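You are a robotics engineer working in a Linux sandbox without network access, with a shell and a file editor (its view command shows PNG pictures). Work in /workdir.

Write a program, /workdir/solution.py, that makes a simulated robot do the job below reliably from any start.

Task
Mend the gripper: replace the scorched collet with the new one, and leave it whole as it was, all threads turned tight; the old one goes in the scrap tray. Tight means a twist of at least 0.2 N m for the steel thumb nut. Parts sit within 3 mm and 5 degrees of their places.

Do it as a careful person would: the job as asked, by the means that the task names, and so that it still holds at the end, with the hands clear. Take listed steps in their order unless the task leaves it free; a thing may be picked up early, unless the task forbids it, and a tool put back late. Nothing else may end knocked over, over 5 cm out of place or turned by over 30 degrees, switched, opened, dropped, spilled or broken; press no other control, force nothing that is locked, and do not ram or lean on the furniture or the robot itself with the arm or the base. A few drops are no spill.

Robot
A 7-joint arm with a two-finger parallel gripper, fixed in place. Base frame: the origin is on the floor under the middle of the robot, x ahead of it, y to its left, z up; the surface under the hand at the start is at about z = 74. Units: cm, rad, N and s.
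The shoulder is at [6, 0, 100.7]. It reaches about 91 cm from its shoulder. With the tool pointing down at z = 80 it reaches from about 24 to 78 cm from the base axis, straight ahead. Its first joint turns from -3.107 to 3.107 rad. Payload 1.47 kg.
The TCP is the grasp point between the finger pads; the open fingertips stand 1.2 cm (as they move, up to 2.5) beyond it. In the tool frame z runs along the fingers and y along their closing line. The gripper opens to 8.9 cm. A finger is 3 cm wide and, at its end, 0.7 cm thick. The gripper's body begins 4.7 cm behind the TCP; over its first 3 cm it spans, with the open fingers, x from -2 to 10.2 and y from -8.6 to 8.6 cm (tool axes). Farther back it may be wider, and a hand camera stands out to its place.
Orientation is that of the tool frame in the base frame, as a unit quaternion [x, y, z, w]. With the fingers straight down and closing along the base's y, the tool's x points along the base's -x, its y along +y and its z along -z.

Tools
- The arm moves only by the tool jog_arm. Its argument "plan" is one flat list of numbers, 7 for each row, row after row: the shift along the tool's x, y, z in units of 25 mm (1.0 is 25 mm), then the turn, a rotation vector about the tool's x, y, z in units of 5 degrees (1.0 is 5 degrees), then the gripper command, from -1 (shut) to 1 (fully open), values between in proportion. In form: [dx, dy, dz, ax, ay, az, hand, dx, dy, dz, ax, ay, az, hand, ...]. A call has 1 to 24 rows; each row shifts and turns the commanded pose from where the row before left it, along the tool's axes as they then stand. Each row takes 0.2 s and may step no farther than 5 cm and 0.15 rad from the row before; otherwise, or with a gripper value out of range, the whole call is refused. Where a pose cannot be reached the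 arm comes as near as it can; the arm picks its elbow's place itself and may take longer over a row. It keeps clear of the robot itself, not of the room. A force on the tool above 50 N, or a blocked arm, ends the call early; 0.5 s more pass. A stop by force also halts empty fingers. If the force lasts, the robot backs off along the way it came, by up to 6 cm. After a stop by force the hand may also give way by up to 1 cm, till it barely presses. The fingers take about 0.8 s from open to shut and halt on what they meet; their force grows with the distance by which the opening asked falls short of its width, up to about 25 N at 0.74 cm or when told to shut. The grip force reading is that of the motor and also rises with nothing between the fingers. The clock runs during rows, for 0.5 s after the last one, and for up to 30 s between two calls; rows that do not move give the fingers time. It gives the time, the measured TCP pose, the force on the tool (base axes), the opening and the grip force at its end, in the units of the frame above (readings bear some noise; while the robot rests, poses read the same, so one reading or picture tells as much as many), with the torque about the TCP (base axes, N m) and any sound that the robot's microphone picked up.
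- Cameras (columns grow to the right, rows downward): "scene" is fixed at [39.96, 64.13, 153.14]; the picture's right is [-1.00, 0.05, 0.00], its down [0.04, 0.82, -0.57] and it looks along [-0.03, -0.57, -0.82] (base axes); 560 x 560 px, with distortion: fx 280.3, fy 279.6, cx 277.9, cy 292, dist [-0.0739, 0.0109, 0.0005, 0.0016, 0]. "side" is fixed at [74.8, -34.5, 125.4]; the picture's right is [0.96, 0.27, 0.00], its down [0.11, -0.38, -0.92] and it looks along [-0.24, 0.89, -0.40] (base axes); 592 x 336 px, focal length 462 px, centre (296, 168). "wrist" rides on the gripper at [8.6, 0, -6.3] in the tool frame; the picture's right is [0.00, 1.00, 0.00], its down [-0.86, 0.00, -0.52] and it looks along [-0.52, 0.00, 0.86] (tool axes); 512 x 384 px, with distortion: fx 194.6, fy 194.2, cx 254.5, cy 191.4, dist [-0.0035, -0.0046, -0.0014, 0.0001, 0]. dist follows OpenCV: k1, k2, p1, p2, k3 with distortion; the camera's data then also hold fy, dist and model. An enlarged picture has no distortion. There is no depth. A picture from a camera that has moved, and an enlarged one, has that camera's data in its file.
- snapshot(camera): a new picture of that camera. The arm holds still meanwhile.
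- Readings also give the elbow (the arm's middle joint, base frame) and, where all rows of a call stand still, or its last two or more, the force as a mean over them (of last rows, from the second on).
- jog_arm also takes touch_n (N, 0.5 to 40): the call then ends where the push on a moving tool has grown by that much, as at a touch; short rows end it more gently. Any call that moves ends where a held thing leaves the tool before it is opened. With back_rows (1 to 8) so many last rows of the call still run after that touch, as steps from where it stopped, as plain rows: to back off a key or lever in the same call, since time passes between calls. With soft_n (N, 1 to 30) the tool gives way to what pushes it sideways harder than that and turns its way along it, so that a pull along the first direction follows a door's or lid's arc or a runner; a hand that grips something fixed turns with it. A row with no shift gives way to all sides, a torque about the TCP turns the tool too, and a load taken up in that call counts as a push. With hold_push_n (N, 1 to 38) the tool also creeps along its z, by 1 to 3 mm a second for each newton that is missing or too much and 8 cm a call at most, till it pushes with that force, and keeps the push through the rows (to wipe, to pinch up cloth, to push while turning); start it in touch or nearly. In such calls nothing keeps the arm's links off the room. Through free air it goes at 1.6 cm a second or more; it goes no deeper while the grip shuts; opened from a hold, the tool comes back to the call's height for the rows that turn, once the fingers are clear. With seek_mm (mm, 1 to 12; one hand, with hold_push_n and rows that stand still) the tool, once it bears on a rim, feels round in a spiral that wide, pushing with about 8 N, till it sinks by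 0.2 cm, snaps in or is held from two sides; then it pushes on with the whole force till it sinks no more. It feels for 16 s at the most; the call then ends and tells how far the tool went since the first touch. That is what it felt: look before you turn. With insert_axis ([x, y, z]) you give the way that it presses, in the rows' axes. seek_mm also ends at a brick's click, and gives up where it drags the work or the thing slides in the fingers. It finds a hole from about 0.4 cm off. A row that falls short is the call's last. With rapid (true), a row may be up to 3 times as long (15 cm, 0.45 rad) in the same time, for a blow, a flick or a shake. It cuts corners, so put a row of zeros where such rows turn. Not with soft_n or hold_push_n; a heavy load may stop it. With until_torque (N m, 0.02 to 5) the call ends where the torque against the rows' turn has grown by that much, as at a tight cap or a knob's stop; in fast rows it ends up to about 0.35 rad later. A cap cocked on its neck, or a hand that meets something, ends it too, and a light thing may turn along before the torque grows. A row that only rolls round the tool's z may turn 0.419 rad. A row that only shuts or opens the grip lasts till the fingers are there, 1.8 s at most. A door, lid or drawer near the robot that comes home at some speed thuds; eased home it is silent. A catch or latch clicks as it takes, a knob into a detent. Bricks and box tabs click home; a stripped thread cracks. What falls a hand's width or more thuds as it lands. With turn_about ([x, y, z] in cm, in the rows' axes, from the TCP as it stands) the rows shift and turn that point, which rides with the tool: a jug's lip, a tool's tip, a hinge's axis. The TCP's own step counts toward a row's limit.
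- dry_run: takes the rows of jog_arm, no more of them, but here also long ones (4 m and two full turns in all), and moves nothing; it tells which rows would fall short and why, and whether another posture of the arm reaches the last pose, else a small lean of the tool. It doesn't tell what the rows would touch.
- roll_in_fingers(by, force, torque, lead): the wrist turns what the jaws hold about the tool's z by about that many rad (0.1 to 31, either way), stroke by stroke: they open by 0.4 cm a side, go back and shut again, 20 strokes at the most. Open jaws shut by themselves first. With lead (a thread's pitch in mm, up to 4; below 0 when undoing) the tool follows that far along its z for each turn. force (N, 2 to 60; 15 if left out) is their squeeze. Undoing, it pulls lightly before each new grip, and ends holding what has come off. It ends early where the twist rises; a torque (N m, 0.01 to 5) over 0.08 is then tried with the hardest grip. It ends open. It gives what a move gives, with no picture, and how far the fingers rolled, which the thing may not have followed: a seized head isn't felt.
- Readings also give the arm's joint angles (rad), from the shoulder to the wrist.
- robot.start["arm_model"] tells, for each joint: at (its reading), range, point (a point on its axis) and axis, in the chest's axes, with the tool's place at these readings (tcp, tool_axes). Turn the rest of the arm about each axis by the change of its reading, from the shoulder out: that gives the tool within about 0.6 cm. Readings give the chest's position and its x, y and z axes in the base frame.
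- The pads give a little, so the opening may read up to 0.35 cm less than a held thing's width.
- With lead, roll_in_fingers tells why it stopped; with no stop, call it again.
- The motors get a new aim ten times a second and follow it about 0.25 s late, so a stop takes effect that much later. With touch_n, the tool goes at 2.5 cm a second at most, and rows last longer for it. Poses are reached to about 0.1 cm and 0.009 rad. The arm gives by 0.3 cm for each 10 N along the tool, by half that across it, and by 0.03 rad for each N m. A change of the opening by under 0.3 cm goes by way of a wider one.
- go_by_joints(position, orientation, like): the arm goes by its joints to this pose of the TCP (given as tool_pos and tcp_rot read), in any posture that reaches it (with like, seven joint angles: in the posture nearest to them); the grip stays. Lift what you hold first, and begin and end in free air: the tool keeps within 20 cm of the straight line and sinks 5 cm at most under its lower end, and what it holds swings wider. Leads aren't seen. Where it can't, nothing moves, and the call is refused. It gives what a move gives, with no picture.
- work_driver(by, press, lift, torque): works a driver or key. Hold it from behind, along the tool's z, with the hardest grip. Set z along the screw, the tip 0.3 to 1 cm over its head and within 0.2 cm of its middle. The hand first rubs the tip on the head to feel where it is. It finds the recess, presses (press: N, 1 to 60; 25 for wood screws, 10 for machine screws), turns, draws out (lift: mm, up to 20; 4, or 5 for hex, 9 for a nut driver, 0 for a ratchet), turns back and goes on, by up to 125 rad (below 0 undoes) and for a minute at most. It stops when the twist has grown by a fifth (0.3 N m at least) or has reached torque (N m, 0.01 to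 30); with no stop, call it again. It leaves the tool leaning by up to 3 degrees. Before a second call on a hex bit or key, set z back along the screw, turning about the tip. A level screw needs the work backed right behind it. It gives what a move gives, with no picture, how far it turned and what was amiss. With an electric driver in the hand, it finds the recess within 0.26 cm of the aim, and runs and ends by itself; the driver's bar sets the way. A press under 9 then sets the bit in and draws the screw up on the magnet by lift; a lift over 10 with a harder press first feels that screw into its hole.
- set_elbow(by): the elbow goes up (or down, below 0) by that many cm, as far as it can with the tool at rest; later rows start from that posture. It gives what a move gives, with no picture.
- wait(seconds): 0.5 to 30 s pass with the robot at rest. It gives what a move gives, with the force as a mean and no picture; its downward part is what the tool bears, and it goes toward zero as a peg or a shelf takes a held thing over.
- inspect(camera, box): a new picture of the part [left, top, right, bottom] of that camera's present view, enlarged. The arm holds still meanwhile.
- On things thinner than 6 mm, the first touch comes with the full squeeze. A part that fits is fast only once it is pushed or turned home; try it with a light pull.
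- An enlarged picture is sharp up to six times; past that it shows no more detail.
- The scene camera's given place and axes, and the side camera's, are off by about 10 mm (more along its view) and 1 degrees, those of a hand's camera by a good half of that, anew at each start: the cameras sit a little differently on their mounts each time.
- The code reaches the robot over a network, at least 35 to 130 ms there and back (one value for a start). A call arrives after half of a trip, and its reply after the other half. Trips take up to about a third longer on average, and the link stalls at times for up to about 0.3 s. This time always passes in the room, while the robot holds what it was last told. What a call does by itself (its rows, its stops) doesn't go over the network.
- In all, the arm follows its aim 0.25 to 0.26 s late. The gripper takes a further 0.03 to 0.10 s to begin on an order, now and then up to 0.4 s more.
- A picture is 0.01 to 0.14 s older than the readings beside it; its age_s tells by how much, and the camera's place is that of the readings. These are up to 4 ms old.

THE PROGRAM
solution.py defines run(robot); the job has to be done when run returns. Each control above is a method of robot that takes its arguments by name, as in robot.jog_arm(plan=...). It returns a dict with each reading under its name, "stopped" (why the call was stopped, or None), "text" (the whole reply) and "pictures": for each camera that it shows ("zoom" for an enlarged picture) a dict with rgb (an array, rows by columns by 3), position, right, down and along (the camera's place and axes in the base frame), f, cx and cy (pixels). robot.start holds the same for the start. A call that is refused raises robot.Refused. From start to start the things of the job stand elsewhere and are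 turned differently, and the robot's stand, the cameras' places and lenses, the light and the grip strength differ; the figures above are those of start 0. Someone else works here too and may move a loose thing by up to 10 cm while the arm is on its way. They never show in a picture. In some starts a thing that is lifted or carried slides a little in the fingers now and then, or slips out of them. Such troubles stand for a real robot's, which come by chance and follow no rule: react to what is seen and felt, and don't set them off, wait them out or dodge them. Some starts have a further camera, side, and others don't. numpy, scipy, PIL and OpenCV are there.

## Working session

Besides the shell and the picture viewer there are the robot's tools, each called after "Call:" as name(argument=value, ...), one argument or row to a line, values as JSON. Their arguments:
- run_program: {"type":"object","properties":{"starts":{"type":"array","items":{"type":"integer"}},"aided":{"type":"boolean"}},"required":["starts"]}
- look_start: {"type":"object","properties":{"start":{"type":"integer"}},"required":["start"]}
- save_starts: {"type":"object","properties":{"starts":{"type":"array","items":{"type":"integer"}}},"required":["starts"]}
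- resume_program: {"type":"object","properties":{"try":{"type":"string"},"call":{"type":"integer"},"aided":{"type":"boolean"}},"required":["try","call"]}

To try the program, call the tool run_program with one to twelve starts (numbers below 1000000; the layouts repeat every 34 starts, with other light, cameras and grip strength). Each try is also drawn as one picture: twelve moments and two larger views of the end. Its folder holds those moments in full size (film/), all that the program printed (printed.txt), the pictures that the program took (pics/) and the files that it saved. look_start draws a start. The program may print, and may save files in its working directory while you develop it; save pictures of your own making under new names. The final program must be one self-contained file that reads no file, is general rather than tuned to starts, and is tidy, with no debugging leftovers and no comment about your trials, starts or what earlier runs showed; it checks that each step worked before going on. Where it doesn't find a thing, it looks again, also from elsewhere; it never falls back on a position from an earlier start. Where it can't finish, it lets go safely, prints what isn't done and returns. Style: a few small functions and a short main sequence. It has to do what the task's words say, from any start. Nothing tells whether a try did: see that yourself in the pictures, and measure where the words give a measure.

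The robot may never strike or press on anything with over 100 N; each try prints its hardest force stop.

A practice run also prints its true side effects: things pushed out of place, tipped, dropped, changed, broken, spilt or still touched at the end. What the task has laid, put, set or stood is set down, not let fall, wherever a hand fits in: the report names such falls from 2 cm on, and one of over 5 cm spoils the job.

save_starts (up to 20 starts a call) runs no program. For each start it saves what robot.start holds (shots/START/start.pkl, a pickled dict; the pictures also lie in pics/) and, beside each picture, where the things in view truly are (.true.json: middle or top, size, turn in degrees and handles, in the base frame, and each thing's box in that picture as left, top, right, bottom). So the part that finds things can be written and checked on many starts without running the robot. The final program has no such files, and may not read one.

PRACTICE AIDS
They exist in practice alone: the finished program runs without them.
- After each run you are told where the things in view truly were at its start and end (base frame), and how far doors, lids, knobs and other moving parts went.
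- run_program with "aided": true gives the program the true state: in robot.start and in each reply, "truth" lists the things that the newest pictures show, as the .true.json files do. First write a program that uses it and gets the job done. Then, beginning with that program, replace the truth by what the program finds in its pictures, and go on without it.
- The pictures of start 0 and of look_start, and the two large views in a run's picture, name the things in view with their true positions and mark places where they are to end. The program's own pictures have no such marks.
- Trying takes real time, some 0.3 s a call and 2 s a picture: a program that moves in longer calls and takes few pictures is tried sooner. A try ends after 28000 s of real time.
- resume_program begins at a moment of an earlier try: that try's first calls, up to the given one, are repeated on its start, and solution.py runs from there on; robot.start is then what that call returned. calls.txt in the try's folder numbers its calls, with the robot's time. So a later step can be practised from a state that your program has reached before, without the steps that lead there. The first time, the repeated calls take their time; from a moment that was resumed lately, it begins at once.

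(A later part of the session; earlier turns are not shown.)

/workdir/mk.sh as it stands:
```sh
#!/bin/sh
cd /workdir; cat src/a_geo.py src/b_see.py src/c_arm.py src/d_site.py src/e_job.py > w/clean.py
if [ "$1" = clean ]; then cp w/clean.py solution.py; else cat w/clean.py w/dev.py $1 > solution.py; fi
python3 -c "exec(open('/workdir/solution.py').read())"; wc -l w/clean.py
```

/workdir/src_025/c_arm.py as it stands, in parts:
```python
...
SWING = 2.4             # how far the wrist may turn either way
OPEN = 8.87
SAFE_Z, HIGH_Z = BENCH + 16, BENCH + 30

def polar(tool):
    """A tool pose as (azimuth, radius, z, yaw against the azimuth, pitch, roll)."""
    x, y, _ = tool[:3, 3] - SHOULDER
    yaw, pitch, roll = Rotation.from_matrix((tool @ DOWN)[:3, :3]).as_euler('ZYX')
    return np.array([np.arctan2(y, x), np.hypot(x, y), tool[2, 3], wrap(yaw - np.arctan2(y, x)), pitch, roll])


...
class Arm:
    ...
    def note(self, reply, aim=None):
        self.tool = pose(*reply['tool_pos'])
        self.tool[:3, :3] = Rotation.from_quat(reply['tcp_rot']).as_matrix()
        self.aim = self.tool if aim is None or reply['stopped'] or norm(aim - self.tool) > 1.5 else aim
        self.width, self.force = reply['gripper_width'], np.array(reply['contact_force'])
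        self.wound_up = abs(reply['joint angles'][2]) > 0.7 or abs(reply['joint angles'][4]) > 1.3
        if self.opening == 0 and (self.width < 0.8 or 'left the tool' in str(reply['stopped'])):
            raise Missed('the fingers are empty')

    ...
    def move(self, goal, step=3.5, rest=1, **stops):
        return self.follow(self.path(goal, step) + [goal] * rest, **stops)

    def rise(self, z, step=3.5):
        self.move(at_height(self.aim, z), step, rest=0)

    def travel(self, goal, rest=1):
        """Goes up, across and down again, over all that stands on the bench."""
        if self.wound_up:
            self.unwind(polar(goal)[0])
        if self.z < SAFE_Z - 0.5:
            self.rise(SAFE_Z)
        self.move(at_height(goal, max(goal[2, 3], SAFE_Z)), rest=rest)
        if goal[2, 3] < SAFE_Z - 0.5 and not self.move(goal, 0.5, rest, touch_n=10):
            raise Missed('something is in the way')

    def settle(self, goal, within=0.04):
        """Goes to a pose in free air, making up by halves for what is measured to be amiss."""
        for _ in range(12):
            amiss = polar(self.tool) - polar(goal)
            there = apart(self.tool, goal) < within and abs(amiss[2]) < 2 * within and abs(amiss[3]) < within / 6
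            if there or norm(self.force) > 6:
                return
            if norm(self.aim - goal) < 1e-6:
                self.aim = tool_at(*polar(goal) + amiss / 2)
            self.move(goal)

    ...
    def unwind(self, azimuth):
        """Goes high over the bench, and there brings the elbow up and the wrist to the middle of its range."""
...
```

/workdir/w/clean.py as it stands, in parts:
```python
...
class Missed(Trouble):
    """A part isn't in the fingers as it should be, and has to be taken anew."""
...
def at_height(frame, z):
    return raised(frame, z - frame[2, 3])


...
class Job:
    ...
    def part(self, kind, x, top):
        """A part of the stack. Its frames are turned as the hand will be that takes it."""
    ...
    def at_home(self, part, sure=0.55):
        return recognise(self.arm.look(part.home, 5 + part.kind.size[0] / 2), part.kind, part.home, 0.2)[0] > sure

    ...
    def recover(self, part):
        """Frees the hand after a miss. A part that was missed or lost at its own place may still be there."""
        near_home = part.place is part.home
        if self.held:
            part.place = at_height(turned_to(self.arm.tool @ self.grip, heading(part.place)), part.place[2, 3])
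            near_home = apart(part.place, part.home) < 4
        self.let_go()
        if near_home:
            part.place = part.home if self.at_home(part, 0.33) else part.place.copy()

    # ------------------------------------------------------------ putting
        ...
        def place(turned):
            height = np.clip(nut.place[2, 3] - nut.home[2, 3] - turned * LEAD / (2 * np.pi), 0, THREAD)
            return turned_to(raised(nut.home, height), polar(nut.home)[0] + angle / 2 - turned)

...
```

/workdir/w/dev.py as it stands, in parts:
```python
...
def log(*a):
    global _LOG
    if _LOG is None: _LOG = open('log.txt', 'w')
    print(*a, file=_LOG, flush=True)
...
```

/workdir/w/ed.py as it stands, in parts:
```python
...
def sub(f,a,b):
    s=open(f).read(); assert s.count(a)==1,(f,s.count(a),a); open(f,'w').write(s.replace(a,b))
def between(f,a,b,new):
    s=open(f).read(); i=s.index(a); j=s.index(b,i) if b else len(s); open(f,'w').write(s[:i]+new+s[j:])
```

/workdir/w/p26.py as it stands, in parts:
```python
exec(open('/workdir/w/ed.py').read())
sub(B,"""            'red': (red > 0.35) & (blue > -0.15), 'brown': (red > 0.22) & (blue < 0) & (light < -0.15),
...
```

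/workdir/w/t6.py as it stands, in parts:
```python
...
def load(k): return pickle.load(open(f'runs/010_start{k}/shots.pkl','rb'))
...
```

```bash
cd /workdir && n=$(grep -n "RELEASE RAISED" runs/026_start109/log.txt | head -1 | cut -d: -f1); sed -n "$((n-26)),$((n+30))p" runs/026_start109/log.txt | cut -c1-330; cat w/t3.py
```

```text
     . 271.1 [ 60.49 -28.75  86.91][110.    0.1   0.1] aim [0. 0. 0.] F [0.2, 3.3, 0.3] Tz -0.01 w 2.64 27.1 q3 2.135 q5 0.744 q7 -2.815 ez 117.86 {'stopped': "stopped in row 4: touch; the commanded pose now lies on the row's line, as far along as the tool got", 'stopped in row 4': "touch; the commanded pose now lies on the row'
     . 272.5 [ 60.48 -28.87  86.93][110.    0.1   0.1] aim [ 0.01  0.12 -0.02] F [-1.0, 0.1, 0.3] Tz 0.0 w 4.12 0.0 q3 2.135 q5 0.744 q7 -2.817 ez 117.86 
     . 275.9 [ 60.51 -28.95  87.09][-166.    -0.1    0.1] aim [-0.02  0.15 -0.  ] F [-0.6, 0.5, 0.1] Tz 0.0 w 4.12 0.0 q3 1.648 q5 1.225 q7 1.829 ez 109.82 
     . 277.0 [ 60.52 -28.88  87.  ][-165.2   -0.1   -0. ] aim [-0.03  0.08  0.09] F [0.9, -0.4, 0.0] Tz -0.02 w 4.12 0.0 q3 1.649 q5 1.225 q7 1.815 ez 109.86 
   settle [ 60.49 -28.8   87.09][-165.4    0.    -0. ] 0.1 -> off [ 0.03 -0.08 -0.09] (0.0s)
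     . 278.4 [ 60.54 -28.81  87.  ][-165.2   -0.1   -0.1] aim [-0.05  0.01  0.09] F [0.1, 2.5, -0.7] Tz 0.0 w 2.63 27.0 q3 1.651 q5 1.225 q7 1.815 ez 109.86 
     . 281.9 [ 60.5  -28.83  87.21][109.8   0.    0. ] aim [-0.01  0.03 -0.06] F [-0.7, 0.6, 0.0] Tz -0.01 w 2.63 26.8 q3 2.129 q5 0.745 q7 -2.815 ez 117.82 
   stroke thumb nut -4.8 -> -4.80 z 87.21 (0.0s)
     . 284.1 [ 60.49 -28.89  88.1 ][109.7   0.2   0. ] aim [ 0.    0.09 -0.05] F [-0.7, 0.1, -0.3] Tz -0.02 w 2.63 27.0 q3 2.119 q5 0.738 q7 -2.808 ez 118.03 
     . 285.9 [ 60.47 -28.81  89.74][109.7   0.    0. ] aim [0.02 0.01 0.  ] F [-0.2, 0.5, -0.4] Tz 0.01 w 2.63 26.9 q3 2.105 q5 0.723 q7 -2.798 ez 118.35 
   feel 89.74370759994271 0.4 -> True z 89.74 (0.0s)
  roomiest  -> [ 49.99 -43.5   75.47][-44.7   0.    0. ] polar [-0.78 61.91 76.84  0.    0.    0.  ] room 4.2 (0.0s)
 SET_DOWN 285.9 [ 49.99 -43.5   75.47][-44.7   0.    0. ]
  HAUL 285.9 [ 49.99 -43.5   75.47][-44.7   0.    0. ]
     . 286.8 [ 60.48 -28.8   89.73][109.7   0.    0. ] aim [ 0.01 -0.    0.01] F [0.1, 0.8, -1.2] Tz 0.0 w 2.63 27.3 q3 2.105 q5 0.723 q7 -2.798 ez 118.35 
     . 288.6 [ 50.5  -28.76  89.69][109.6   0.    0. ] aim [-0.01 -0.04  0.05] F [0.3, -0.1, -0.7] Tz -0.01 w 2.63 27.2 q3 1.922 q5 0.642 q7 -2.923 ez 123.76 
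     . 290.2 [ 50.51 -28.86  82.27][109.6   0.    0. ] aim [-0.02  0.06 -0.05] F [-1.0, 0.0, -0.7] Tz -0.01 w 2.63 27.3 q3 2.056 q5 0.77 q7 -2.995 ez 121.02 
     . 295.4 [ 50.24 -42.74  82.29][-37.2  -0.1  -0.1] aim [-0.22 -0.79 -0.07] F [0.6, 0.3, 0.2] Tz -0.02 w 2.63 26.7 q3 1.559 q5 1.431 q7 -0.747 ez 104.92 {'out of reach, approached as far as the arm can': 'row 23 (row 23: joint 1 at its end (1 is at the shoulder); short by 0.7 cm and 0.105 rad)'}
     . 298.3 [ 50.21 -42.68  77.68][-37.1  -0.1  -0.1] aim [-0.19 -0.85 -0.04] F [-0.5, 0.5, -0.6] Tz 0.04 w 2.63 26.8 q3 1.623 q5 1.475 q7 -0.754 ez 103.1 
   feel 77.64009959048609 0.5 -> True z 77.68 (0.0s)
     . 301.6 [ 50.23 -42.73  76.74][-37.1  -0.1  -0.1] aim [0. 0. 0.] F [-0.6, 1.3, 0.6] Tz -0.02 w 2.63 26.7 q3 1.639 q5 1.484 q7 -0.754 ez 102.73 {'stopped': "stopped in row 13: touch; the commanded pose now lies on the row's line, as far along as the tool got", 'stopped in row 13': "touch; the commanded pose now lies on the r
     . 303.2 [ 50.22 -42.73  76.74][-37.1  -0.1  -0.1] aim [0. 0. 0.] F [-0.6, 0.1, 0.0] Tz 0.0 w 2.63 27.3 q3 1.641 q5 1.482 q7 -0.754 ez 102.73 {'stopped': "stopped in row 5: touch; the commanded pose now lies on the row's line, as far along as the tool got", 'stopped in row 5': "touch; the commanded pose now lies on the row's
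   feel 75.34009959048609 0.12 -> False z 76.74 (0.0s)
 RELEASE 303.2 [ 50.19 -42.71  75.47][-44.7   0.    0. ]
     . 304.4 [ 50.21 -42.73  76.74][-37.1  -0.1  -0.1] aim [0.01 0.   0.  ] F [0.3, 0.0, -0.6] Tz -0.02 w 4.12 0.1 q3 1.641 q5 1.482 q7 -0.754 ez 102.73 
     . 306.0 [ 50.39 -42.51  85.24][-37.1  -0.1  -0.1] aim [0. 0. 0.] F [0.4, -0.6, 0.4] Tz 0.01 w 4.12 0.1 q3 1.55 q5 1.368 q7 -0.731 ez 106.63 {'out of reach, approached as far as the arm can': 'row 5 (row 5: joint 1 at its end (1 is at the shoulder); short by 0.9 cm and 0.0 rad)'}
 RELEASE RAISED Missed("the arm doesn't get there")
 SET_DOWN RAISED Missed("the arm doesn't get there")
RECOVER 306.0 thumb nut
 LET_GO 306.0
     . 307.3 [ 50.38 -42.52  85.21][-37.1  -0.1  -0.1] aim [0.01 0.01 0.03] F [0.5, 0.3, 1.0] Tz -0.02 w 4.12 0.0 q3 1.552 q5 1.368 q7 -0.731 ez 106.63 
     . 309.0 [ 50.47 -42.4   87.2 ][-36.7  -0.1  -0.1] aim [0. 0. 0.] F [-0.7, 0.2, -0.5] Tz -0.01 w 4.12 0.0 q3 1.621 q5 1.25 q7 -0.714 ez 109.79 {'out of reach, approached as far as the arm can': 'row 5 (row 5: joint 1 at its end (1 is at the shoulder); short by 0.5 cm and 0.0 rad)'}
   FEEL RAISED Missed("the arm doesn't get there")
 FIND 309.0 thumb nut
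  UNWIND 309.0 -0.7683639544210463
     . 309.8 [ 50.55 -42.33  88.35][-36.3  -0.5  -0.4] aim [0. 0. 0.] F [-0.2, 1.2, -1.3] Tz 0.0 w 4.12 0.1 q3 1.607 q5 1.236 q7 -0.716 ez 110.04 {'out of reach, approached as far as the arm can': 'row 1 (row 1: joint 1 at its end (1 is at the shoulder); short by 1.6 cm and 0.0 rad)'}
     . 312.9 [ 43.35 -36.18 103.91][-44.3   0.1   0.1] aim [0. 0. 0.] F [-0.2, -0.3, 0.6] Tz 0.02 w 4.12 0.1 q3 0.332 q5 -0.047 q7 0.038 ez 128.63 
     . 315.2 [ 44.44 -37.14  91.05][-43.7 -31.2   0. ] aim [-0.   -0.01 -0.05] F [0.4, 0.5, 0.4] Tz -0.02 w 4.12 0.0 q3 0.297 q5 -0.035 q7 0.019 ez 129.76 
   shot 21 [186, 116, 314, 211]
   candidates thumb nut INVERTED [ 50.19 -42.71  75.47][-44.7   0.    0. ] 2.0 0.1 -> ['0.48 [ 50.33 -42.71  75.47]', '0.12 [ 50.06 -43.98  75.47]', '0.09 [ 49.06 -43.    75.47]'] (0.0s)
  recognise thumb nut INVERTED [ 50.19 -42.71  75.47][-44.7   0.    0. ] -> 0.48 [ 50.33 -42.71  75.47][-44.7   0.    0. ] truth [([60.5, -11.2, 84.5], -90.0, 0), ([50.2, -42.7, 74.7], 160.0, 0)] (0.0s)
   candidates thumb nut [ 50.19 -42.71  75.47][-44.7   0.    0. ] 2.0 0.1 -> ['0.95 [ 50.19 -42.71  75.47]', '0.12 [ 50.27 -44.05  75.47]', '0.10 [ 51.74 -42.13  75.47]'] (0.0s)
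     fit   <lambda>   -> [0.024, 0.02, 0.0, 0.0, 0.0, 0.0] 1.00 (0.0s)
     fit   <lambda>   -> [-0.021, -0.031, -0.0, 0.0, 0.0, 0.0] 0.42 (0.0s)
  recognise thumb nut [ 50.19 -42.71  75.47][-44.7   0.    0. ] -> 0.94 [ 50.22 -42.71  75.47][-44.7   0.    0. ] ERR [ 0.02 -0.01  0.05] yaw 160.0 tilt 0 (0.0s)
 TAKE 315.2 thumb nut
  grasps thumb nut -> [ 50.22 -42.71  76.75][-44.   0.  -0.] polar [-0.77 61.48 76.75  0.    0.   -0.  ] room 4.2 (0.2s)
     . 316.8 [ 44.44 -37.14  91.05][-43.7 -31.2   0. ] aim [-0.   -0.01 -0.05] F [-0.5, -0.4, -0.1] Tz 0.01 w 4.12 0.0 q3 0.297 q5 -0.035 q7 0.019 ez 129.76 
     . 318.6 [ 50.21 -42.72  90.1 ][-43.8  -0.   -0.1] aim [ 0.01  0.01 -0.1 ] F [0.7, 0.1, -0.4] Tz 0.01 w 4.12 0.0 q3 0.251 q5 -0.148 q7 0.084 ez 122.77 
     . 324.1 [ 50.32 -42.72  78.82][-43.8  -0.1  -0.1] aim [-0.1   0.01 -0.02] F [0.3, -0.6, 0.2] Tz -0.02 w 4.12 0.0 q3 0.237 q5 -0.204 q7 0.12 ez 119.57 
     . 325.1 [ 50.21 -42.75  78.86][-43.8  -0.1  -0.1] aim [ 0.01  0.04 -0.06] F [-0.5, -0.3, -0.6] Tz 0.02 w 4.12 0.0 q3 0.237 q5 -0.204 q7 0.119 ez 119.37 
   settle [ 50.22 -42.71  78.8 ][-44.   0.  -0.] 0.08 -> off [-0.01 -0.04  0.06] (0.0s)
     . 327.4 [ 50.23 -42.7   76.83][-43.8  -0.1  -0.1] aim [-0.01 -0.01 -0.08] F [0.2, 0.4, 0.6] Tz -0.01 w 4.12 0.0 q3 0.229 q5 -0.209 q7 0.124 ez 118.68 
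   feel 76.75228537943207 0.3 -> True z 76.83 (0.0s)
   shot 22 [176, 203, 304, 299]
   candidates thumb nut [ 50.22 -42.71  75.47][-44.7   0.    0. ] 0.5 0.1 -> ['0.93 [ 50.22 -42.71  75.47]', '-1.00 [ 49.51 -42.72  75.47]', '-1.00 [ 49.51 -42.72  75.47]'] (0.0s)
     fit   <lambda>   -> [-0.033, -0.037, 0.013, 0.0, 0.0, 0.0] 1.00 (0.0s)
exec(open('/workdir/w/h.py').read())
import os
for r in sorted(glob.glob('/workdir/runs/'+sys.argv[1]+'_*')):
    S=pickle.load(open(r+'/shots.pkl','rb'))
    def nuts(ss):
        d={}
        for s in ss:
            for t in s['truth']:
                if 'nut' in t['name'] and 'centre' in t and t['centre'][2]>84: d[round(t['centre'][1]/4)]=(t['centre'][2],t['yaw'])
        return [d[k] for k in sorted(d)]
    a,b=nuts(S[:5]),nuts([s for s in S if 'check' in s['tag'] or 'at_home' in s['tag']][-4:])
    print(os.path.basename(r),a,b,[round((y[1]-x[1]+180)%360-180) for x,y in zip(a,b)])
```

```bash
cd /workdir && cat > w/e10.py <<'E'
import re,sys,glob
for r in sorted(glob.glob('/workdir/runs/'+sys.argv[1]+'_*')):
    L=open(r+'/log.txt').read().split('\n'); out=[]; last=None; lo=999
    for l in L:
        m=re.search(r'q3 (\S+) q5 (\S+) q7 (\S+) ez (\S+)',l)
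        if m: last=[float(x) for x in m.groups()]; lo=min(lo,last[3])
        if l.startswith('   stroke') and '4.8' in l.split('->')[0]: out.append('%.1f'%last[0])
        if l.startswith(' UNSCREW') or l.startswith(' SEAT'): out.append('|')
    print(r[-8:],'min ez',lo,re.sub(r'(\| )+','| ',' '.join(out)))
E
python3 w/e10.py 026; python3 w/e10.py 022; grep -h "recognise spacer.* 0.2 ->" runs/02[2-6]*/log.txt | cut -c1-200 | head -30
```

```text
start102 min ez 107.31 | 0.4 0.5 0.5 0.5 0.5 0.5 0.5 0.5 | 0.8 0.8 0.8 0.8 0.7 0.7 0.7 0.7 | -0.4 -0.4 -0.4 -0.4 -0.4 -0.4 -0.4 | -1.0 -1.0 -1.0 -1.0 -1.0 -1.0 -1.0
start103 min ez 115.59 | 1.2 1.2 1.2 1.2 1.2 1.2 1.2 1.2 | 0.2 0.3 0.3 0.3 0.3 0.3 0.3 0.3 | -0.7 -0.6 -0.6 -0.6 -0.6 -0.6 -0.6 | -0.2 -0.2 -0.2 -0.2 -0.2 -0.2 -0.2
start104 min ez 109.0 | 0.4 0.4 0.5 0.5 0.5 0.5 0.5 0.5 | 0.8 0.7 0.7 0.7 0.7 0.7 0.7 0.7 | 0.2 0.1 0.1 0.1 0.1 0.1 0.1 | -0.6 -0.5 -0.6 -0.5 -0.6 -0.5 -0.6
start105 min ez 112.75 | 0.8 0.8 0.8 0.8 0.7 0.7 0.7 0.7 | 1.2 1.2 1.2 1.2 1.2 1.2 1.2 1.2 | -1.2 -1.2 -1.2 -1.2 -1.2 -1.2 -1.2 | -0.8 -0.8 -0.8 -0.8 -0.7 -0.8 -0.8
start106 min ez 110.87 | 0.6 0.6 0.5 0.5 0.5 0.5 0.5 0.5 | 0.9 0.9 0.9 0.9 0.9 0.9 0.9 0.9 | -1.1 -1.1 -1.1 -1.1 -1.1 -1.1 -1.1 | -0.2 -0.2 -0.2 -0.2 -0.2 -0.2 -0.2
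start107 min ez 110.68 | 2.4 2.3 2.3 2.3 2.3 2.3 2.3 2.3 | 0.3 0.3 0.3 0.3 0.3 0.3 0.3 0.3 | -0.4 -0.4 -0.4 -0.4 -0.4 -0.4 -0.4 | -1.4 -1.4 -1.4 -1.4 -1.4 -1.4 -1.4
start108 min ez 110.22 | 0.6 0.6 0.6 0.5 0.5 0.5 0.5 0.5 | 0.9 0.9 0.8 0.8 0.8 0.8 0.8 0.8 | -0.6 -0.6 -0.6 -0.6 -0.6 -0.7 -0.7 | -0.3 -0.3 -0.3 -0.3 -0.3 -0.3 -0.3
start109 min ez 102.73 | 2.2 2.2 2.2 2.2 2.2 2.2 2.1 2.1 | 0.9 0.9 0.9 0.9 0.8 0.8 0.8 0.8 | 0.1 0.0 0.0 0.0 0.0 0.0 0.0 | -0.4 -0.4 -0.4 -0.4 -0.4 -0.4 -0.4
start110 min ez 110.4 | 1.0 1.0 1.0 1.0 1.0 1.0 0.9 0.9 | 0.3 0.3 0.3 0.3 0.3 0.3 0.3 0.3 | -1.2 -1.2 -1.2 -1.2 -1.2 -1.2 -1.2 | -0.9 -0.9 -0.9 -0.9 -0.9 -0.9 -0.9
start111 min ez 109.96 | 0.3 0.3 0.4 0.4 0.4 0.4 0.4 0.4 | 0.8 0.8 0.8 0.8 0.8 0.8 0.8 0.8 | -0.2 -0.2 -0.2 -0.2 -0.2 -0.2 -0.2 | -1.0 -1.0 -1.0 -1.0 -1.0 -1.0 -1.0
start112 min ez 109.46 | 0.3 0.3 0.3 0.3 0.3 0.3 0.4 0.4 | 0.7 0.7 0.7 0.7 0.7 0.7 0.6 0.6 | -0.9 -0.8 -0.9 -0.9 -0.8 -0.8 -0.8 | -0.6 -0.6 -0.6 -0.6 -0.6 -0.6 -0.6
start113 min ez 105.87 | 0.6 0.6 0.6 0.6 0.6 0.6 0.6 0.6 | 1.1 1.1 1.1 1.0 1.0 1.0 1.0 1.0 1.0 | -0.3 -0.3 -0.4 -0.4 -0.3 -0.3 -0.3 | -1.2 -1.2 -1.2 -1.1 -1.2 -1.1 -1.2
  recognise spacer [60.5  -6.18 82.98][-90.   0.   0.] 0.2 -> 0.57 [60.49 -6.19 82.99][-90.   0.   0.] ERR [-0.01  0.01 -0.01] yaw -88.0 tilt 0 (0.0s)
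  recognise spacer [50.7  41.93 83.  ][-45.   0.   0.] 0.2 -> 0.62 [50.79 41.95 83.  ][-45.   0.   0.] ERR [-0.01 -0.05 -0.  ] yaw -17.0 tilt 0 (0.0s)
  recognise spacer [54.23 45.47 83.03][-45.   0.   0.] 0.2 -> 0.29 [54.02 45.25 83.03][-45.   0.   0.] truth [([25.8, 36.3, 75.0], -8.0, 0)] (0.0s)
  recognise spacer [63.15 36.56 83.  ][-45.   0.   0.] 0.2 -> 0.31 [63.16 36.42 83.  ][-45.   0.   0.] truth [([50.7, 49.0, 82.0], -45.0, 0)] (0.0s)
  recognise spacer [50.71 41.93 83.03][-45.1   0.    0. ] 0.2 -> 0.56 [50.72 41.93 83.03][-45.1   0.    0. ] ERR [0.02 0.03 0.03] yaw -13.0 tilt 0 (0.0s)
  recognise spacer [57.76 34.86 83.  ][135.   0.   0.] 0.2 -> 0.55 [57.78 34.87 83.  ][135.   0.   0.] ERR [-0.02 -0.03 -0.  ] yaw -43.0 tilt 0 (0.0s)
  recognise spacer [70.21 22.41 83.02][134.9   0.    0. ] 0.2 -> 0.28 [70.04 22.36 83.02][134.9   0.    0. ] truth [([57.8, 34.9, 82.0], -45.0, 0), ([56.9, 13.9, 74.7], -70.0, 90)] (0.0s)
  recognise spacer [ 60.5  -18.78  83.04][90.  0.  0.] 0.2 -> 0.51 [ 60.53 -18.78  83.04][90.  0.  0.] ERR [0.03 0.02 0.04] yaw -90.0 tilt 0 (0.0s)
  recognise spacer [50.7  49.01 83.04][135.   0.   0.] 0.2 -> 0.61 [50.66 48.97 83.04][135.   0.   0.] ERR [-0.04 -0.03  0.04] yaw -48.0 tilt 0 (0.0s)
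  recognise spacer [ 60.5  -23.8   83.02][-90.   0.   0.] 0.2 -> 0.41 [ 60.38 -23.6   83.02][-90.   0.   0.] truth [([60.6, -6.2, 82.0], -90.0, 0)] (0.0s)
  recognise spacer [ 60.5  -23.8   83.02][-90.   0.   0.] 0.2 -> 0.40 [ 60.45 -23.64  83.02][-90.   0.   0.] truth [([60.6, -6.2, 82.0], -90.0, 0)] (0.0s)
  recognise spacer [ 60.5  -23.8   83.02][-90.   0.   0.] 0.2 -> 0.42 [ 60.35 -23.67  83.02][-90.   0.   0.] truth [([60.6, -6.2, 82.0], -90.0, 0)] (0.0s)
  recognise spacer [ 60.5  -23.8   83.02][-90.   0.   0.] 0.2 -> 0.41 [ 60.27 -23.7   83.02][-90.   0.   0.] truth [([60.6, -6.2, 82.0], -90.0, 0)] (0.0s)
  recognise spacer [ 60.5  -23.8   83.02][-90.   0.   0.] 0.2 -> 0.40 [ 60.38 -23.6   83.02][-90.   0.   0.] truth [([60.6, -6.2, 82.0], -90.0, 0)] (0.0s)
  recognise spacer [ 60.5  -23.8   83.02][-90.   0.   0.] 0.2 -> 0.38 [ 60.39 -23.6   83.02][-90.   0.   0.] truth [([60.6, -6.2, 82.0], -90.0, 0)] (0.0s)
  recognise spacer [ 60.5  -23.8   83.02][-90.   0.   0.] 0.2 -> 0.40 [ 60.44 -23.68  83.02][-90.   0.   0.] truth [([60.6, -6.2, 82.0], -90.0, 0)] (0.0s)
  recognise spacer [ 60.5  -23.8   83.02][-90.   0.   0.] 0.2 -> 0.38 [ 60.39 -23.63  83.02][-90.   0.   0.] truth [([60.6, -6.2, 82.0], -90.0, 0)] (0.0s)
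  recognise spacer [ 60.5  -23.8   83.02][-90.   0.   0.] 0.2 -> 0.44 [ 60.61 -23.92  83.02][-90.   0.   0.] truth [([60.6, -6.2, 82.0], -90.0, 0)] (0.0s)
  recognise spacer [ 60.5  -23.8   83.02][-90.   0.   0.] 0.2 -> 0.32 [ 60.43 -23.98  83.02][-90.   0.   0.] truth [([60.6, -6.2, 82.0], -90.0, 0)] (0.0s)Traceback (most recent call last):
  File "/workdir/w/e10.py", line 7, in <module>
    if l.startswith('   stroke') and '4.8' in l.split('->')[0]: out.append('%.1f'%last[0])
                                                                                  ~~~~^^^
TypeError: 'NoneType' object is not subscriptable
```

```bash
cd /workdir && for r in 109 107; do n=$(grep -n "^TAKE_APART" runs/026_start$r/log.txt | head -1 | cut -d: -f1); sed -n "$((n-25)),$((n+26))p" runs/026_start$r/log.txt | grep -v "fit\|candid\|recogn" | cut -c1-190; echo; done; python3 - <<'E'
import pickle
s=pickle.load(open('/workdir/shots/0/start.pkl','rb')); print(s['arm_model'])
E
```

```text
  reserve keeper plate -> [ 39.49 -51.5   74.82][-90.   0.   0.] local [ 31.5 -21. ] (0.0s)
  reserve stripper plate -> [ 37.99 -17.    74.82][-90.   0.   0.] local [ -3.  -22.5] (0.0s)
  reserve thumb nut -> [66.   15.5  75.47][-90.   0.   0.] local [-35.5   5.5] (0.0s)
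  reserve thumb nut -> [ 49.99 -43.5   75.47][-90.   0.   0.] local [ 23.5 -10.5] (0.0s)
  reserve spacer -> [38.5  15.5  76.02][-90.   0.   0.] local [-35.5 -22. ] (0.0s)
  reserve spacer -> [ 33.99 -34.5   76.02][-90.   0.   0.] local [ 14.5 -26.5] (0.0s)
  reserve new collet -> [42.    1.   78.02][-90.   0.   0.] local [-21.  -18.5] (0.0s)
  sightings new collet [ 60.49 -20.    74.02][-90.   0.   0.] -> ['[ 57.99 -37.4   78.02][-90.   0.   0.]', '[ 57.79 -35.4   78.02][-90.   0.   0.]', '[ 57.89 -37.1   75.47][-83.8   0.    0.
 FIND 136.4 new collet
     . 161.0 [ 51.37 -32.72  91.11][-35.3 -30.8  -0.3] aim [ 0.13 -0.01 -0.11] F [0.1, 0.1, -0.6] Tz 0.01 w 8.88 0.1 q3 0.283 q5 -0.127 q7 0.091 ez 129.22 
   shot 19 [178, 106, 318, 211]
  sightings scrap tray [ 60.49 -20.    74.02][-90.   0.   0.] -> ['[53.9   5.8  77.02][-61.   0.   0.]'] (12.1s)
 FIND 161.0 scrap tray
     . 177.2 [45.74  4.76 91.05][  6.8 -30.8   0.3] aim [ 0.21  0.08 -0.05] F [-0.5, -0.2, 0.5] Tz -0.03 w 8.88 0.0 q3 0.429 q5 0.607 q7 -0.44 ez 129.15 
   shot 20 [127, 67, 372, 251]
TAKE_APART 177.2
CARRY 177.2 thumb nut park
 TAKE 177.2 thumb nut
  grasps thumb nut -> [ 60.49 -28.8   86.55][-165.4    0.    -0. ] polar [-0.49 61.64 86.55 -2.4   0.   -0.  ] room 3.3 (0.0s)
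     . 179.3 [45.74  4.76 91.05][  6.8 -30.8   0.3] aim [ 0.21  0.08 -0.05] F [0.6, 0.5, 0.4] Tz -0.01 w 4.06 0.1 q3 0.431 q5 0.607 q7 -0.44 ez 129.15 
     . 184.8 [ 60.18 -25.46  90.05][-151.9   -2.5   -0.3] aim [ 0.11 -0.07  0.03] F [-0.1, -0.5, 0.8] Tz 0.0 w 4.06 0.1 q3 2.002 q5 0.745 q7 1.792 ez 118.27 
     . 186.2 [ 60.37 -28.76  89.97][-165.4    0.    -0.2] aim [ 0.12 -0.04  0.03] F [0.1, -0.4, 0.3] Tz -0.01 w 4.06 0.0 q3 1.991 q5 0.822 q7 1.957 ez 117.3 
     . 187.6 [ 60.39 -28.85  88.58][-165.3    0.    -0.2] aim [0.1  0.05 0.02] F [0.4, -0.5, 0.0] Tz 0.01 w 4.06 0.1 q3 2.023 q5 0.819 q7 1.955 ez 117.07 
     . 188.7 [ 60.49 -28.72  88.58][-165.3    0.    -0.1] aim [ 0.   -0.08  0.02] F [-0.3, 0.4, 0.4] Tz 0.03 w 4.06 0.1 q3 2.023 q5 0.819 q7 1.957 ez 117.36 
     . 189.7 [ 60.48 -28.83  88.59][-165.3    0.    -0.2] aim [0.01 0.03 0.01] F [0.4, -0.3, 0.1] Tz -0.02 w 4.06 0.2 q3 2.025 q5 0.82 q7 1.957 ez 117.16 
   settle [ 60.49 -28.8   88.6 ][-165.4    0.    -0. ] 0.08 -> off [-0.01 -0.03 -0.01] (0.0s)
     . 191.9 [ 60.4  -28.77  86.62][-165.3    0.    -0.2] aim [ 0.09 -0.03 -0.07] F [0.0, 0.2, 0.3] Tz 0.0 w 4.06 0.1 q3 2.035 q5 0.843 q7 1.941 ez 116.53 
   feel 86.55192118816267 0.3 -> True z 86.62 (0.0s)
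     . 193.2 [ 60.45 -28.8   86.64][-165.3    0.1    0.5] aim [ 0.04 -0.   -0.09] F [2.1, -1.4, -0.2] Tz -0.01 w 2.61 26.6 q3 2.032 q5 0.843 q7 1.943 ez 116.68 
 UNSCREW 193.2 thumb nut
     . 194.4 [ 60.42 -28.79  86.59][-165.3   -0.2    0.1] aim [ 0.07 -0.01 -0.04] F [-0.6, 0.5, -0.1] Tz 0.03 w 4.12 0.0 q3 2.033 q5 0.841 q7 1.944 ez 116.47 
     . 195.4 [ 60.43 -28.78  86.59][-165.3   -0.2    0.1] aim [ 0.06 -0.02 -0.04] F [0.0, -0.3, 0.0] Tz -0.01 w 4.12 0.0 q3 2.033 q5 0.841 q7 1.944 ez 116.47 
   settle [ 60.49 -28.8   86.55][-165.4    0.    -0. ] 0.1 -> off [-0.06  0.02  0.04] (0.0s)
     . 196.9 [ 60.44 -28.82  86.59][-165.3   -0.2    0.1] aim [ 0.05  0.02 -0.04] F [0.6, -0.9, -0.7] Tz -0.02 w 2.63 27.3 q3 2.033 q5 0.841 q7 1.944 ez 116.47 
     . 200.3 [ 60.48 -28.74  86.66][110.    0.2   0. ] aim [ 0.01 -0.06 -0.03] F [4.1, -1.2, -1.9] Tz -0.01 w 2.63 26.7 q3 2.234 q5 0.656 q7 -2.777 ez 118.71 
   stroke thumb nut -4.8 -> -4.80 z 86.66 (0.0s)
     . 201.9 [ 60.48 -28.73  86.66][110.2   0.2   0. ] aim [0. 0. 0.] F [1.6, -0.5, -0.4] Tz 0.04 w 2.63 27.8 q3 2.234 q5 0.656 q7 -2.779 ez 118.71 {'stopped': "stopped in row 5: touch; the 
     . 203.2 [ 60.38 -28.75  86.65][109.7   0.2   0. ] aim [0.1  0.02 0.01] F [0.2, -1.0, -0.3] Tz 0.0 w 4.13 0.2 q3 2.232 q5 0.658 q7 -2.772 ez 118.96 
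     . 206.6 [ 60.47 -28.91  86.72][-166.    -0.1   -0. ] aim [ 0.02  0.11 -0.09] F [-0.8, -0.3, 0.6] Tz 0.01 w 4.13 0.0 q3 1.686 q5 1.194 q7 1.836 ez 110.25 
     . 207.6 [ 60.44 -28.82  86.68][-165.6   -0.1   -0. ] aim [ 0.05  0.02 -0.05] F [-0.5, -0.6, -0.4] Tz 0.0 w 4.13 0.1 q3 1.686 q5 1.194 q7 1.831 ez 110.64 
   settle [ 60.49 -28.8   86.63][-165.4    0.    -0. ] 0.1 -> off [-0.05 -0.02  0.05] (0.0s)
     . 209.1 [ 60.44 -28.83  86.67][-165.4   -0.1   -0. ] aim [ 0.05  0.03 -0.04] F [0.0, -0.1, 0.5] Tz -0.03 w 2.64 26.7 q3 1.688 q5 1.192 q7 1.824 ez 110.64 

  reserve keeper plate -> [ 41.5 -45.5  74.8][-90.   0.   0.] local [ 35.5 -19. ] (0.0s)
  reserve stripper plate -> [ 38.  -16.5  74.8][-90.   0.   0.] local [  6.5 -22.5] (0.0s)
  reserve thumb nut -> [ 55.5  -36.5   75.45][-90.   0.   0.] local [26.5 -5. ] (0.0s)
  reserve thumb nut -> [37.49 22.5  75.45][-90.   0.   0.] local [-32.5 -23. ] (0.0s)
  reserve spacer -> [39.49 13.5  76.  ][-90.   0.   0.] local [-23.5 -21. ] (0.0s)
  reserve spacer -> [41.99  5.   76.  ][-90.   0.   0.] local [-15.  -18.5] (0.0s)
  reserve new collet -> [66.49 12.   78.  ][-90.   0.   0.] local [-22.   6.] (0.0s)
  sightings new collet [ 60.5 -10.   74. ][-90.   0.   0.] -> ['[ 74.3 -20.8  78. ][-90.   0.   0.]', '[ 72.1 -19.5  78. ][-90.   0.   0.]', '[ 74.9  -21.1   75.45][154.5   0.    0. ]'] (23.
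 FIND 104.3 new collet
     . 130.3 [ 66.67 -18.43  90.89][-16.5 -30.9  -0.2] aim [-0.03 -0.04  0.11] F [-0.2, -0.2, 0.7] Tz 0.01 w 8.89 0.1 q3 0.283 q5 -0.276 q7 0.197 ez 126.68 
   shot 17 [175, 96, 327, 210]
  sightings scrap tray [ 60.5 -10.   74. ][-90.   0.   0.] -> ['[54.09 16.6  77.  ][-98.5   0.    0. ]'] (11.5s)
 FIND 130.3 scrap tray
     . 145.7 [46.42 13.9  90.85][ 19.3 -30.9  -0.1] aim [0.11 0.09 0.15] F [-0.1, 0.1, -0.1] Tz -0.02 w 8.89 0.1 q3 0.513 q5 0.599 q7 -0.443 ez 129.97 
   shot 18 [118, 54, 383, 253]
TAKE_APART 145.7
CARRY 145.7 thumb nut park
 TAKE 145.7 thumb nut
  grasps thumb nut -> [ 60.5  -18.8   86.53][-156.5    0.    -0. ] polar [-0.33 57.65 86.53 -2.4   0.   -0.  ] room 3.3 (0.0s)
     . 147.3 [46.42 13.9  90.84][ 19.3 -30.9  -0.1] aim [0.11 0.09 0.16] F [0.3, -0.1, 0.2] Tz -0.02 w 4.08 0.2 q3 0.513 q5 0.597 q7 -0.443 ez 129.97 
     . 152.6 [ 60.26 -15.79  90.08][-143.3   -2.6   -0. ] aim [ 0.03  0.11 -0.  ] F [0.9, 0.2, 0.0] Tz -0.03 w 4.08 0.0 q3 1.927 q5 0.723 q7 1.772 ez 120.22 
     . 153.8 [ 60.48 -18.9   89.95][-156.3   -0.     0.2] aim [0.02 0.1  0.05] F [-0.2, 0.2, -0.9] Tz 0.01 w 4.08 0.1 q3 1.93 q5 0.782 q7 1.92 ez 119.7 
     . 155.1 [ 60.48 -18.83  88.56][-156.2   -0.1    0.1] aim [0.02 0.03 0.02] F [-0.4, 0.0, -0.3] Tz -0.03 w 4.08 0.0 q3 1.944 q5 0.801 q7 1.909 ez 119.27 
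   settle [ 60.5  -18.8   88.58][-156.5    0.    -0. ] 0.08 -> off [-0.02 -0.03 -0.02] (0.0s)
     . 157.3 [ 60.53 -18.83  86.5 ][-156.2   -0.2    0.2] aim [-0.03  0.03  0.03] F [0.3, -0.1, -0.9] Tz -0.05 w 4.08 0.0 q3 1.967 q5 0.833 q7 1.894 ez 118.52 
   feel 86.53356899759815 0.3 -> True z 86.50 (0.0s)
     . 158.6 [ 60.5  -18.79  86.49][-156.2   -0.1    0.1] aim [-0.   -0.01  0.04] F [-0.8, 0.9, -1.1] Tz -0.01 w 2.67 27.7 q3 1.967 q5 0.833 q7 1.894 ez 118.52 
 UNSCREW 158.6 thumb nut
     . 159.8 [ 60.5  -18.79  86.49][-156.2   -0.1    0.1] aim [-0.   -0.01  0.04] F [-0.1, -0.3, 0.3] Tz 0.02 w 4.08 0.1 q3 1.967 q5 0.833 q7 1.894 ez 118.57 
     . 160.7 [ 60.5  -18.79  86.49][-156.2   -0.1    0.1] aim [-0.   -0.01  0.04] F [0.1, 0.2, -0.3] Tz 0.02 w 4.08 0.0 q3 1.967 q5 0.833 q7 1.894 ez 118.57 
   settle [ 60.5  -18.8   86.53][-156.5    0.    -0. ] 0.1 -> off [ 0.    0.01 -0.04] (0.0s)
     . 162.1 [ 60.5  -18.79  86.5 ][-156.2   -0.1    0.1] aim [-0.   -0.01  0.03] F [-0.4, 1.0, -0.6] Tz 0.0 w 2.67 27.9 q3 1.967 q5 0.833 q7 1.894 ez 118.57 
     . 165.2 [ 60.5  -18.81  86.59][118.6   0.3  -0. ] aim [-0.    0.01  0.02] F [0.9, 0.4, 0.4] Tz -0.02 w 2.67 27.5 q3 2.375 q5 0.464 q7 -2.697 ez 123.14 
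   stroke thumb nut -4.8 -> -4.80 z 86.59 (0.0s)
     . 166.6 [ 60.5  -18.81  86.59][118.5   0.3  -0. ] aim [0. 0. 0.] F [0.2, 0.7, 0.3] Tz 0.03 w 2.67 28.5 q3 2.372 q5 0.466 q7 -2.697 ez 122.78 {'stopped': "stopped in row 4: touch; the co
     . 167.8 [ 60.51 -18.84  86.61][118.5   0.3  -0. ] aim [-0.01  0.03 -0.02] F [0.3, 0.1, 0.3] Tz -0.03 w 4.09 0.0 q3 2.372 q5 0.466 q7 -2.697 ez 122.78 
     . 171.1 [ 60.52 -18.85  86.61][-156.6   -0.2   -0. ] aim [-0.02  0.05 -0.  ] F [0.0, -0.3, 0.3] Tz -0.03 w 4.09 0.1 q3 1.7 q5 1.117 q7 1.78 ez 112.9 
   settle [ 60.5  -18.8   86.61][-156.5    0.    -0. ] 0.1 -> off [ 0.02 -0.05  0.  ] (0.0s)
     . 172.5 [ 60.43 -18.83  86.56][-156.7   -0.3   -0.1] aim [0.07 0.03 0.05] F [-1.6, 0.9, -0.1] Tz 0.0 w 2.64 27.8 q3 1.702 q5 1.115 q7 1.782 ez 112.9 
     . 175.6 [ 60.46 -18.72  86.63][119.1  -0.    0.2] aim [ 0.04 -0.08  0.06] F [-0.9, 2.8, 0.0] Tz 0.02 w 2.64 27.7 q3 2.347 q5 0.485 q7 -2.716 ez 122.7 
   stroke thumb nut -4.8 -> -4.81 z 86.63 (0.0s)
     . 177.2 [ 60.46 -18.72  86.63][118.8  -0.1   0.2] aim [0. 0. 0.] F [-0.3, 1.4, -0.7] Tz 0.04 w 2.64 27.9 q3 2.342 q5 0.489 q7 -2.714 ez 122.9 {'stopped': "stopped in row 5: touch; the c

{'at': [1.24878, -0.18186, 0.00873, 1.83102, 0.00157, 1.49243, -1.88426], 'range': [[-3.05433, 3.05433], [-2.02458, 2.05949], [-3.05433, 3.05433], [-0.05236, 3.15905], [-3.05433, 3.05433], [-1.65806, 3.10669], [-3.05433, 3.05433]], 'point': [[6.0, 0.0, 0.0], [6.0, 0.0, 0.0], [4.32, -5.03, 28.82], [5.91, -0.12, 29.77], [16.62, 32.94, 34.81], [16.62, 32.94, 34.81], [18.96, 40.17, 25.11]], 'axis': [[0.0, 0.0, 1.0], [-0.9486, 0.3165, 0.0], [-0.0573, -0.1716, 0.9835], [-0.9513, 0.3083, -0.0016], [0.3075, 0.9483, -0.0782], [-0.9513, 0.3084, 0.0], [0.0001, 0.0001, -1.0]], 'slides': [False, False, False, False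, False, False, False], 'tcp': [18.96, 40.18, 10.13], 'tool_axes': [[-1.0, 0.0001, -0.0001], [0.0001, 1.0, 0.0001], [0.0001, 0.0001, -1.0]]}
```

```bash
cd /workdir && cp -r src src_026 && cat > w/p27.py <<'E'
exec(open('/workdir/w/ed.py').read())
between(C,'''    def travel(self, goal, rest=1):''','''    def settle(''','''    def travel(self, goal, rest=1):
        """Goes up, across and down again, over all that stands on the bench, and arrives in an easy posture."""
        above = at_height(goal, max(goal[2, 3], SAFE_Z))
        if self.z < SAFE_Z - 0.5:
            self.rise(SAFE_Z)
        if not self.wound_up:
            self.move(above, rest=rest)
        if self.wound_up:
            self.unwind(polar(goal)[0])
            self.move(above, rest=rest)
        if goal[2, 3] < SAFE_Z - 0.5 and not self.move(goal, 0.5, rest, touch_n=10):
            raise Missed('something is in the way')

''')
sub(J,'''        near_home = part.place is part.home
''','''        near_home = part.place is part.home and self.arm.width > EMPTY
''')
sub(J,'''        if near_home:
            part.place = part.home if self.at_home(part, 0.33) else part.place.copy()
''','''        part.place = part.home if near_home and self.at_home(part, 0.33) else part.place.copy()
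''')
sub(C,"OPEN = 8.87\n","OPEN, EMPTY = 8.87, 0.8  # the widest opening, and one at which no part can be in the fingers\n")
sub(C,"self.width < 0.8 or","self.width < EMPTY or")
E
cat w/ed.py; python3 w/p27.py && ./mk.sh && sed -n '/def travel/,/def settle/p' src/c_arm.py; awk 'length>120{print FILENAME": "FNR": "length}' src/*.py
```

```text
A,B,C,D,J=['/workdir/src/'+x for x in ('a_geo.py','b_see.py','c_arm.py','d_site.py','e_job.py')]
def sub(f,a,b):
    s=open(f).read(); assert s.count(a)==1,(f,s.count(a),a); open(f,'w').write(s.replace(a,b))
def between(f,a,b,new):
    s=open(f).read(); i=s.index(a); j=s.index(b,i) if b else len(s); open(f,'w').write(s[:i]+new+s[j:])
1058 w/clean.py
    def travel(self, goal, rest=1):
        """Goes up, across and down again, over all that stands on the bench, and arrives in an easy posture."""
        above = at_height(goal, max(goal[2, 3], SAFE_Z))
        if self.z < SAFE_Z - 0.5:
            self.rise(SAFE_Z)
        if not self.wound_up:
            self.move(above, rest=rest)
        if self.wound_up:
            self.unwind(polar(goal)[0])
            self.move(above, rest=rest)
        if goal[2, 3] < SAFE_Z - 0.5 and not self.move(goal, 0.5, rest, touch_n=10):
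            raise Missed('something is in the way')

    def settle(self, goal, within=0.04):
src/d_site.py: 20: 125
src/d_site.py: 70: 124
src/e_job.py: 133: 122
src/e_job.py: 186: 127
src/e_job.py: 247: 127
src/e_job.py: 315: 124
```

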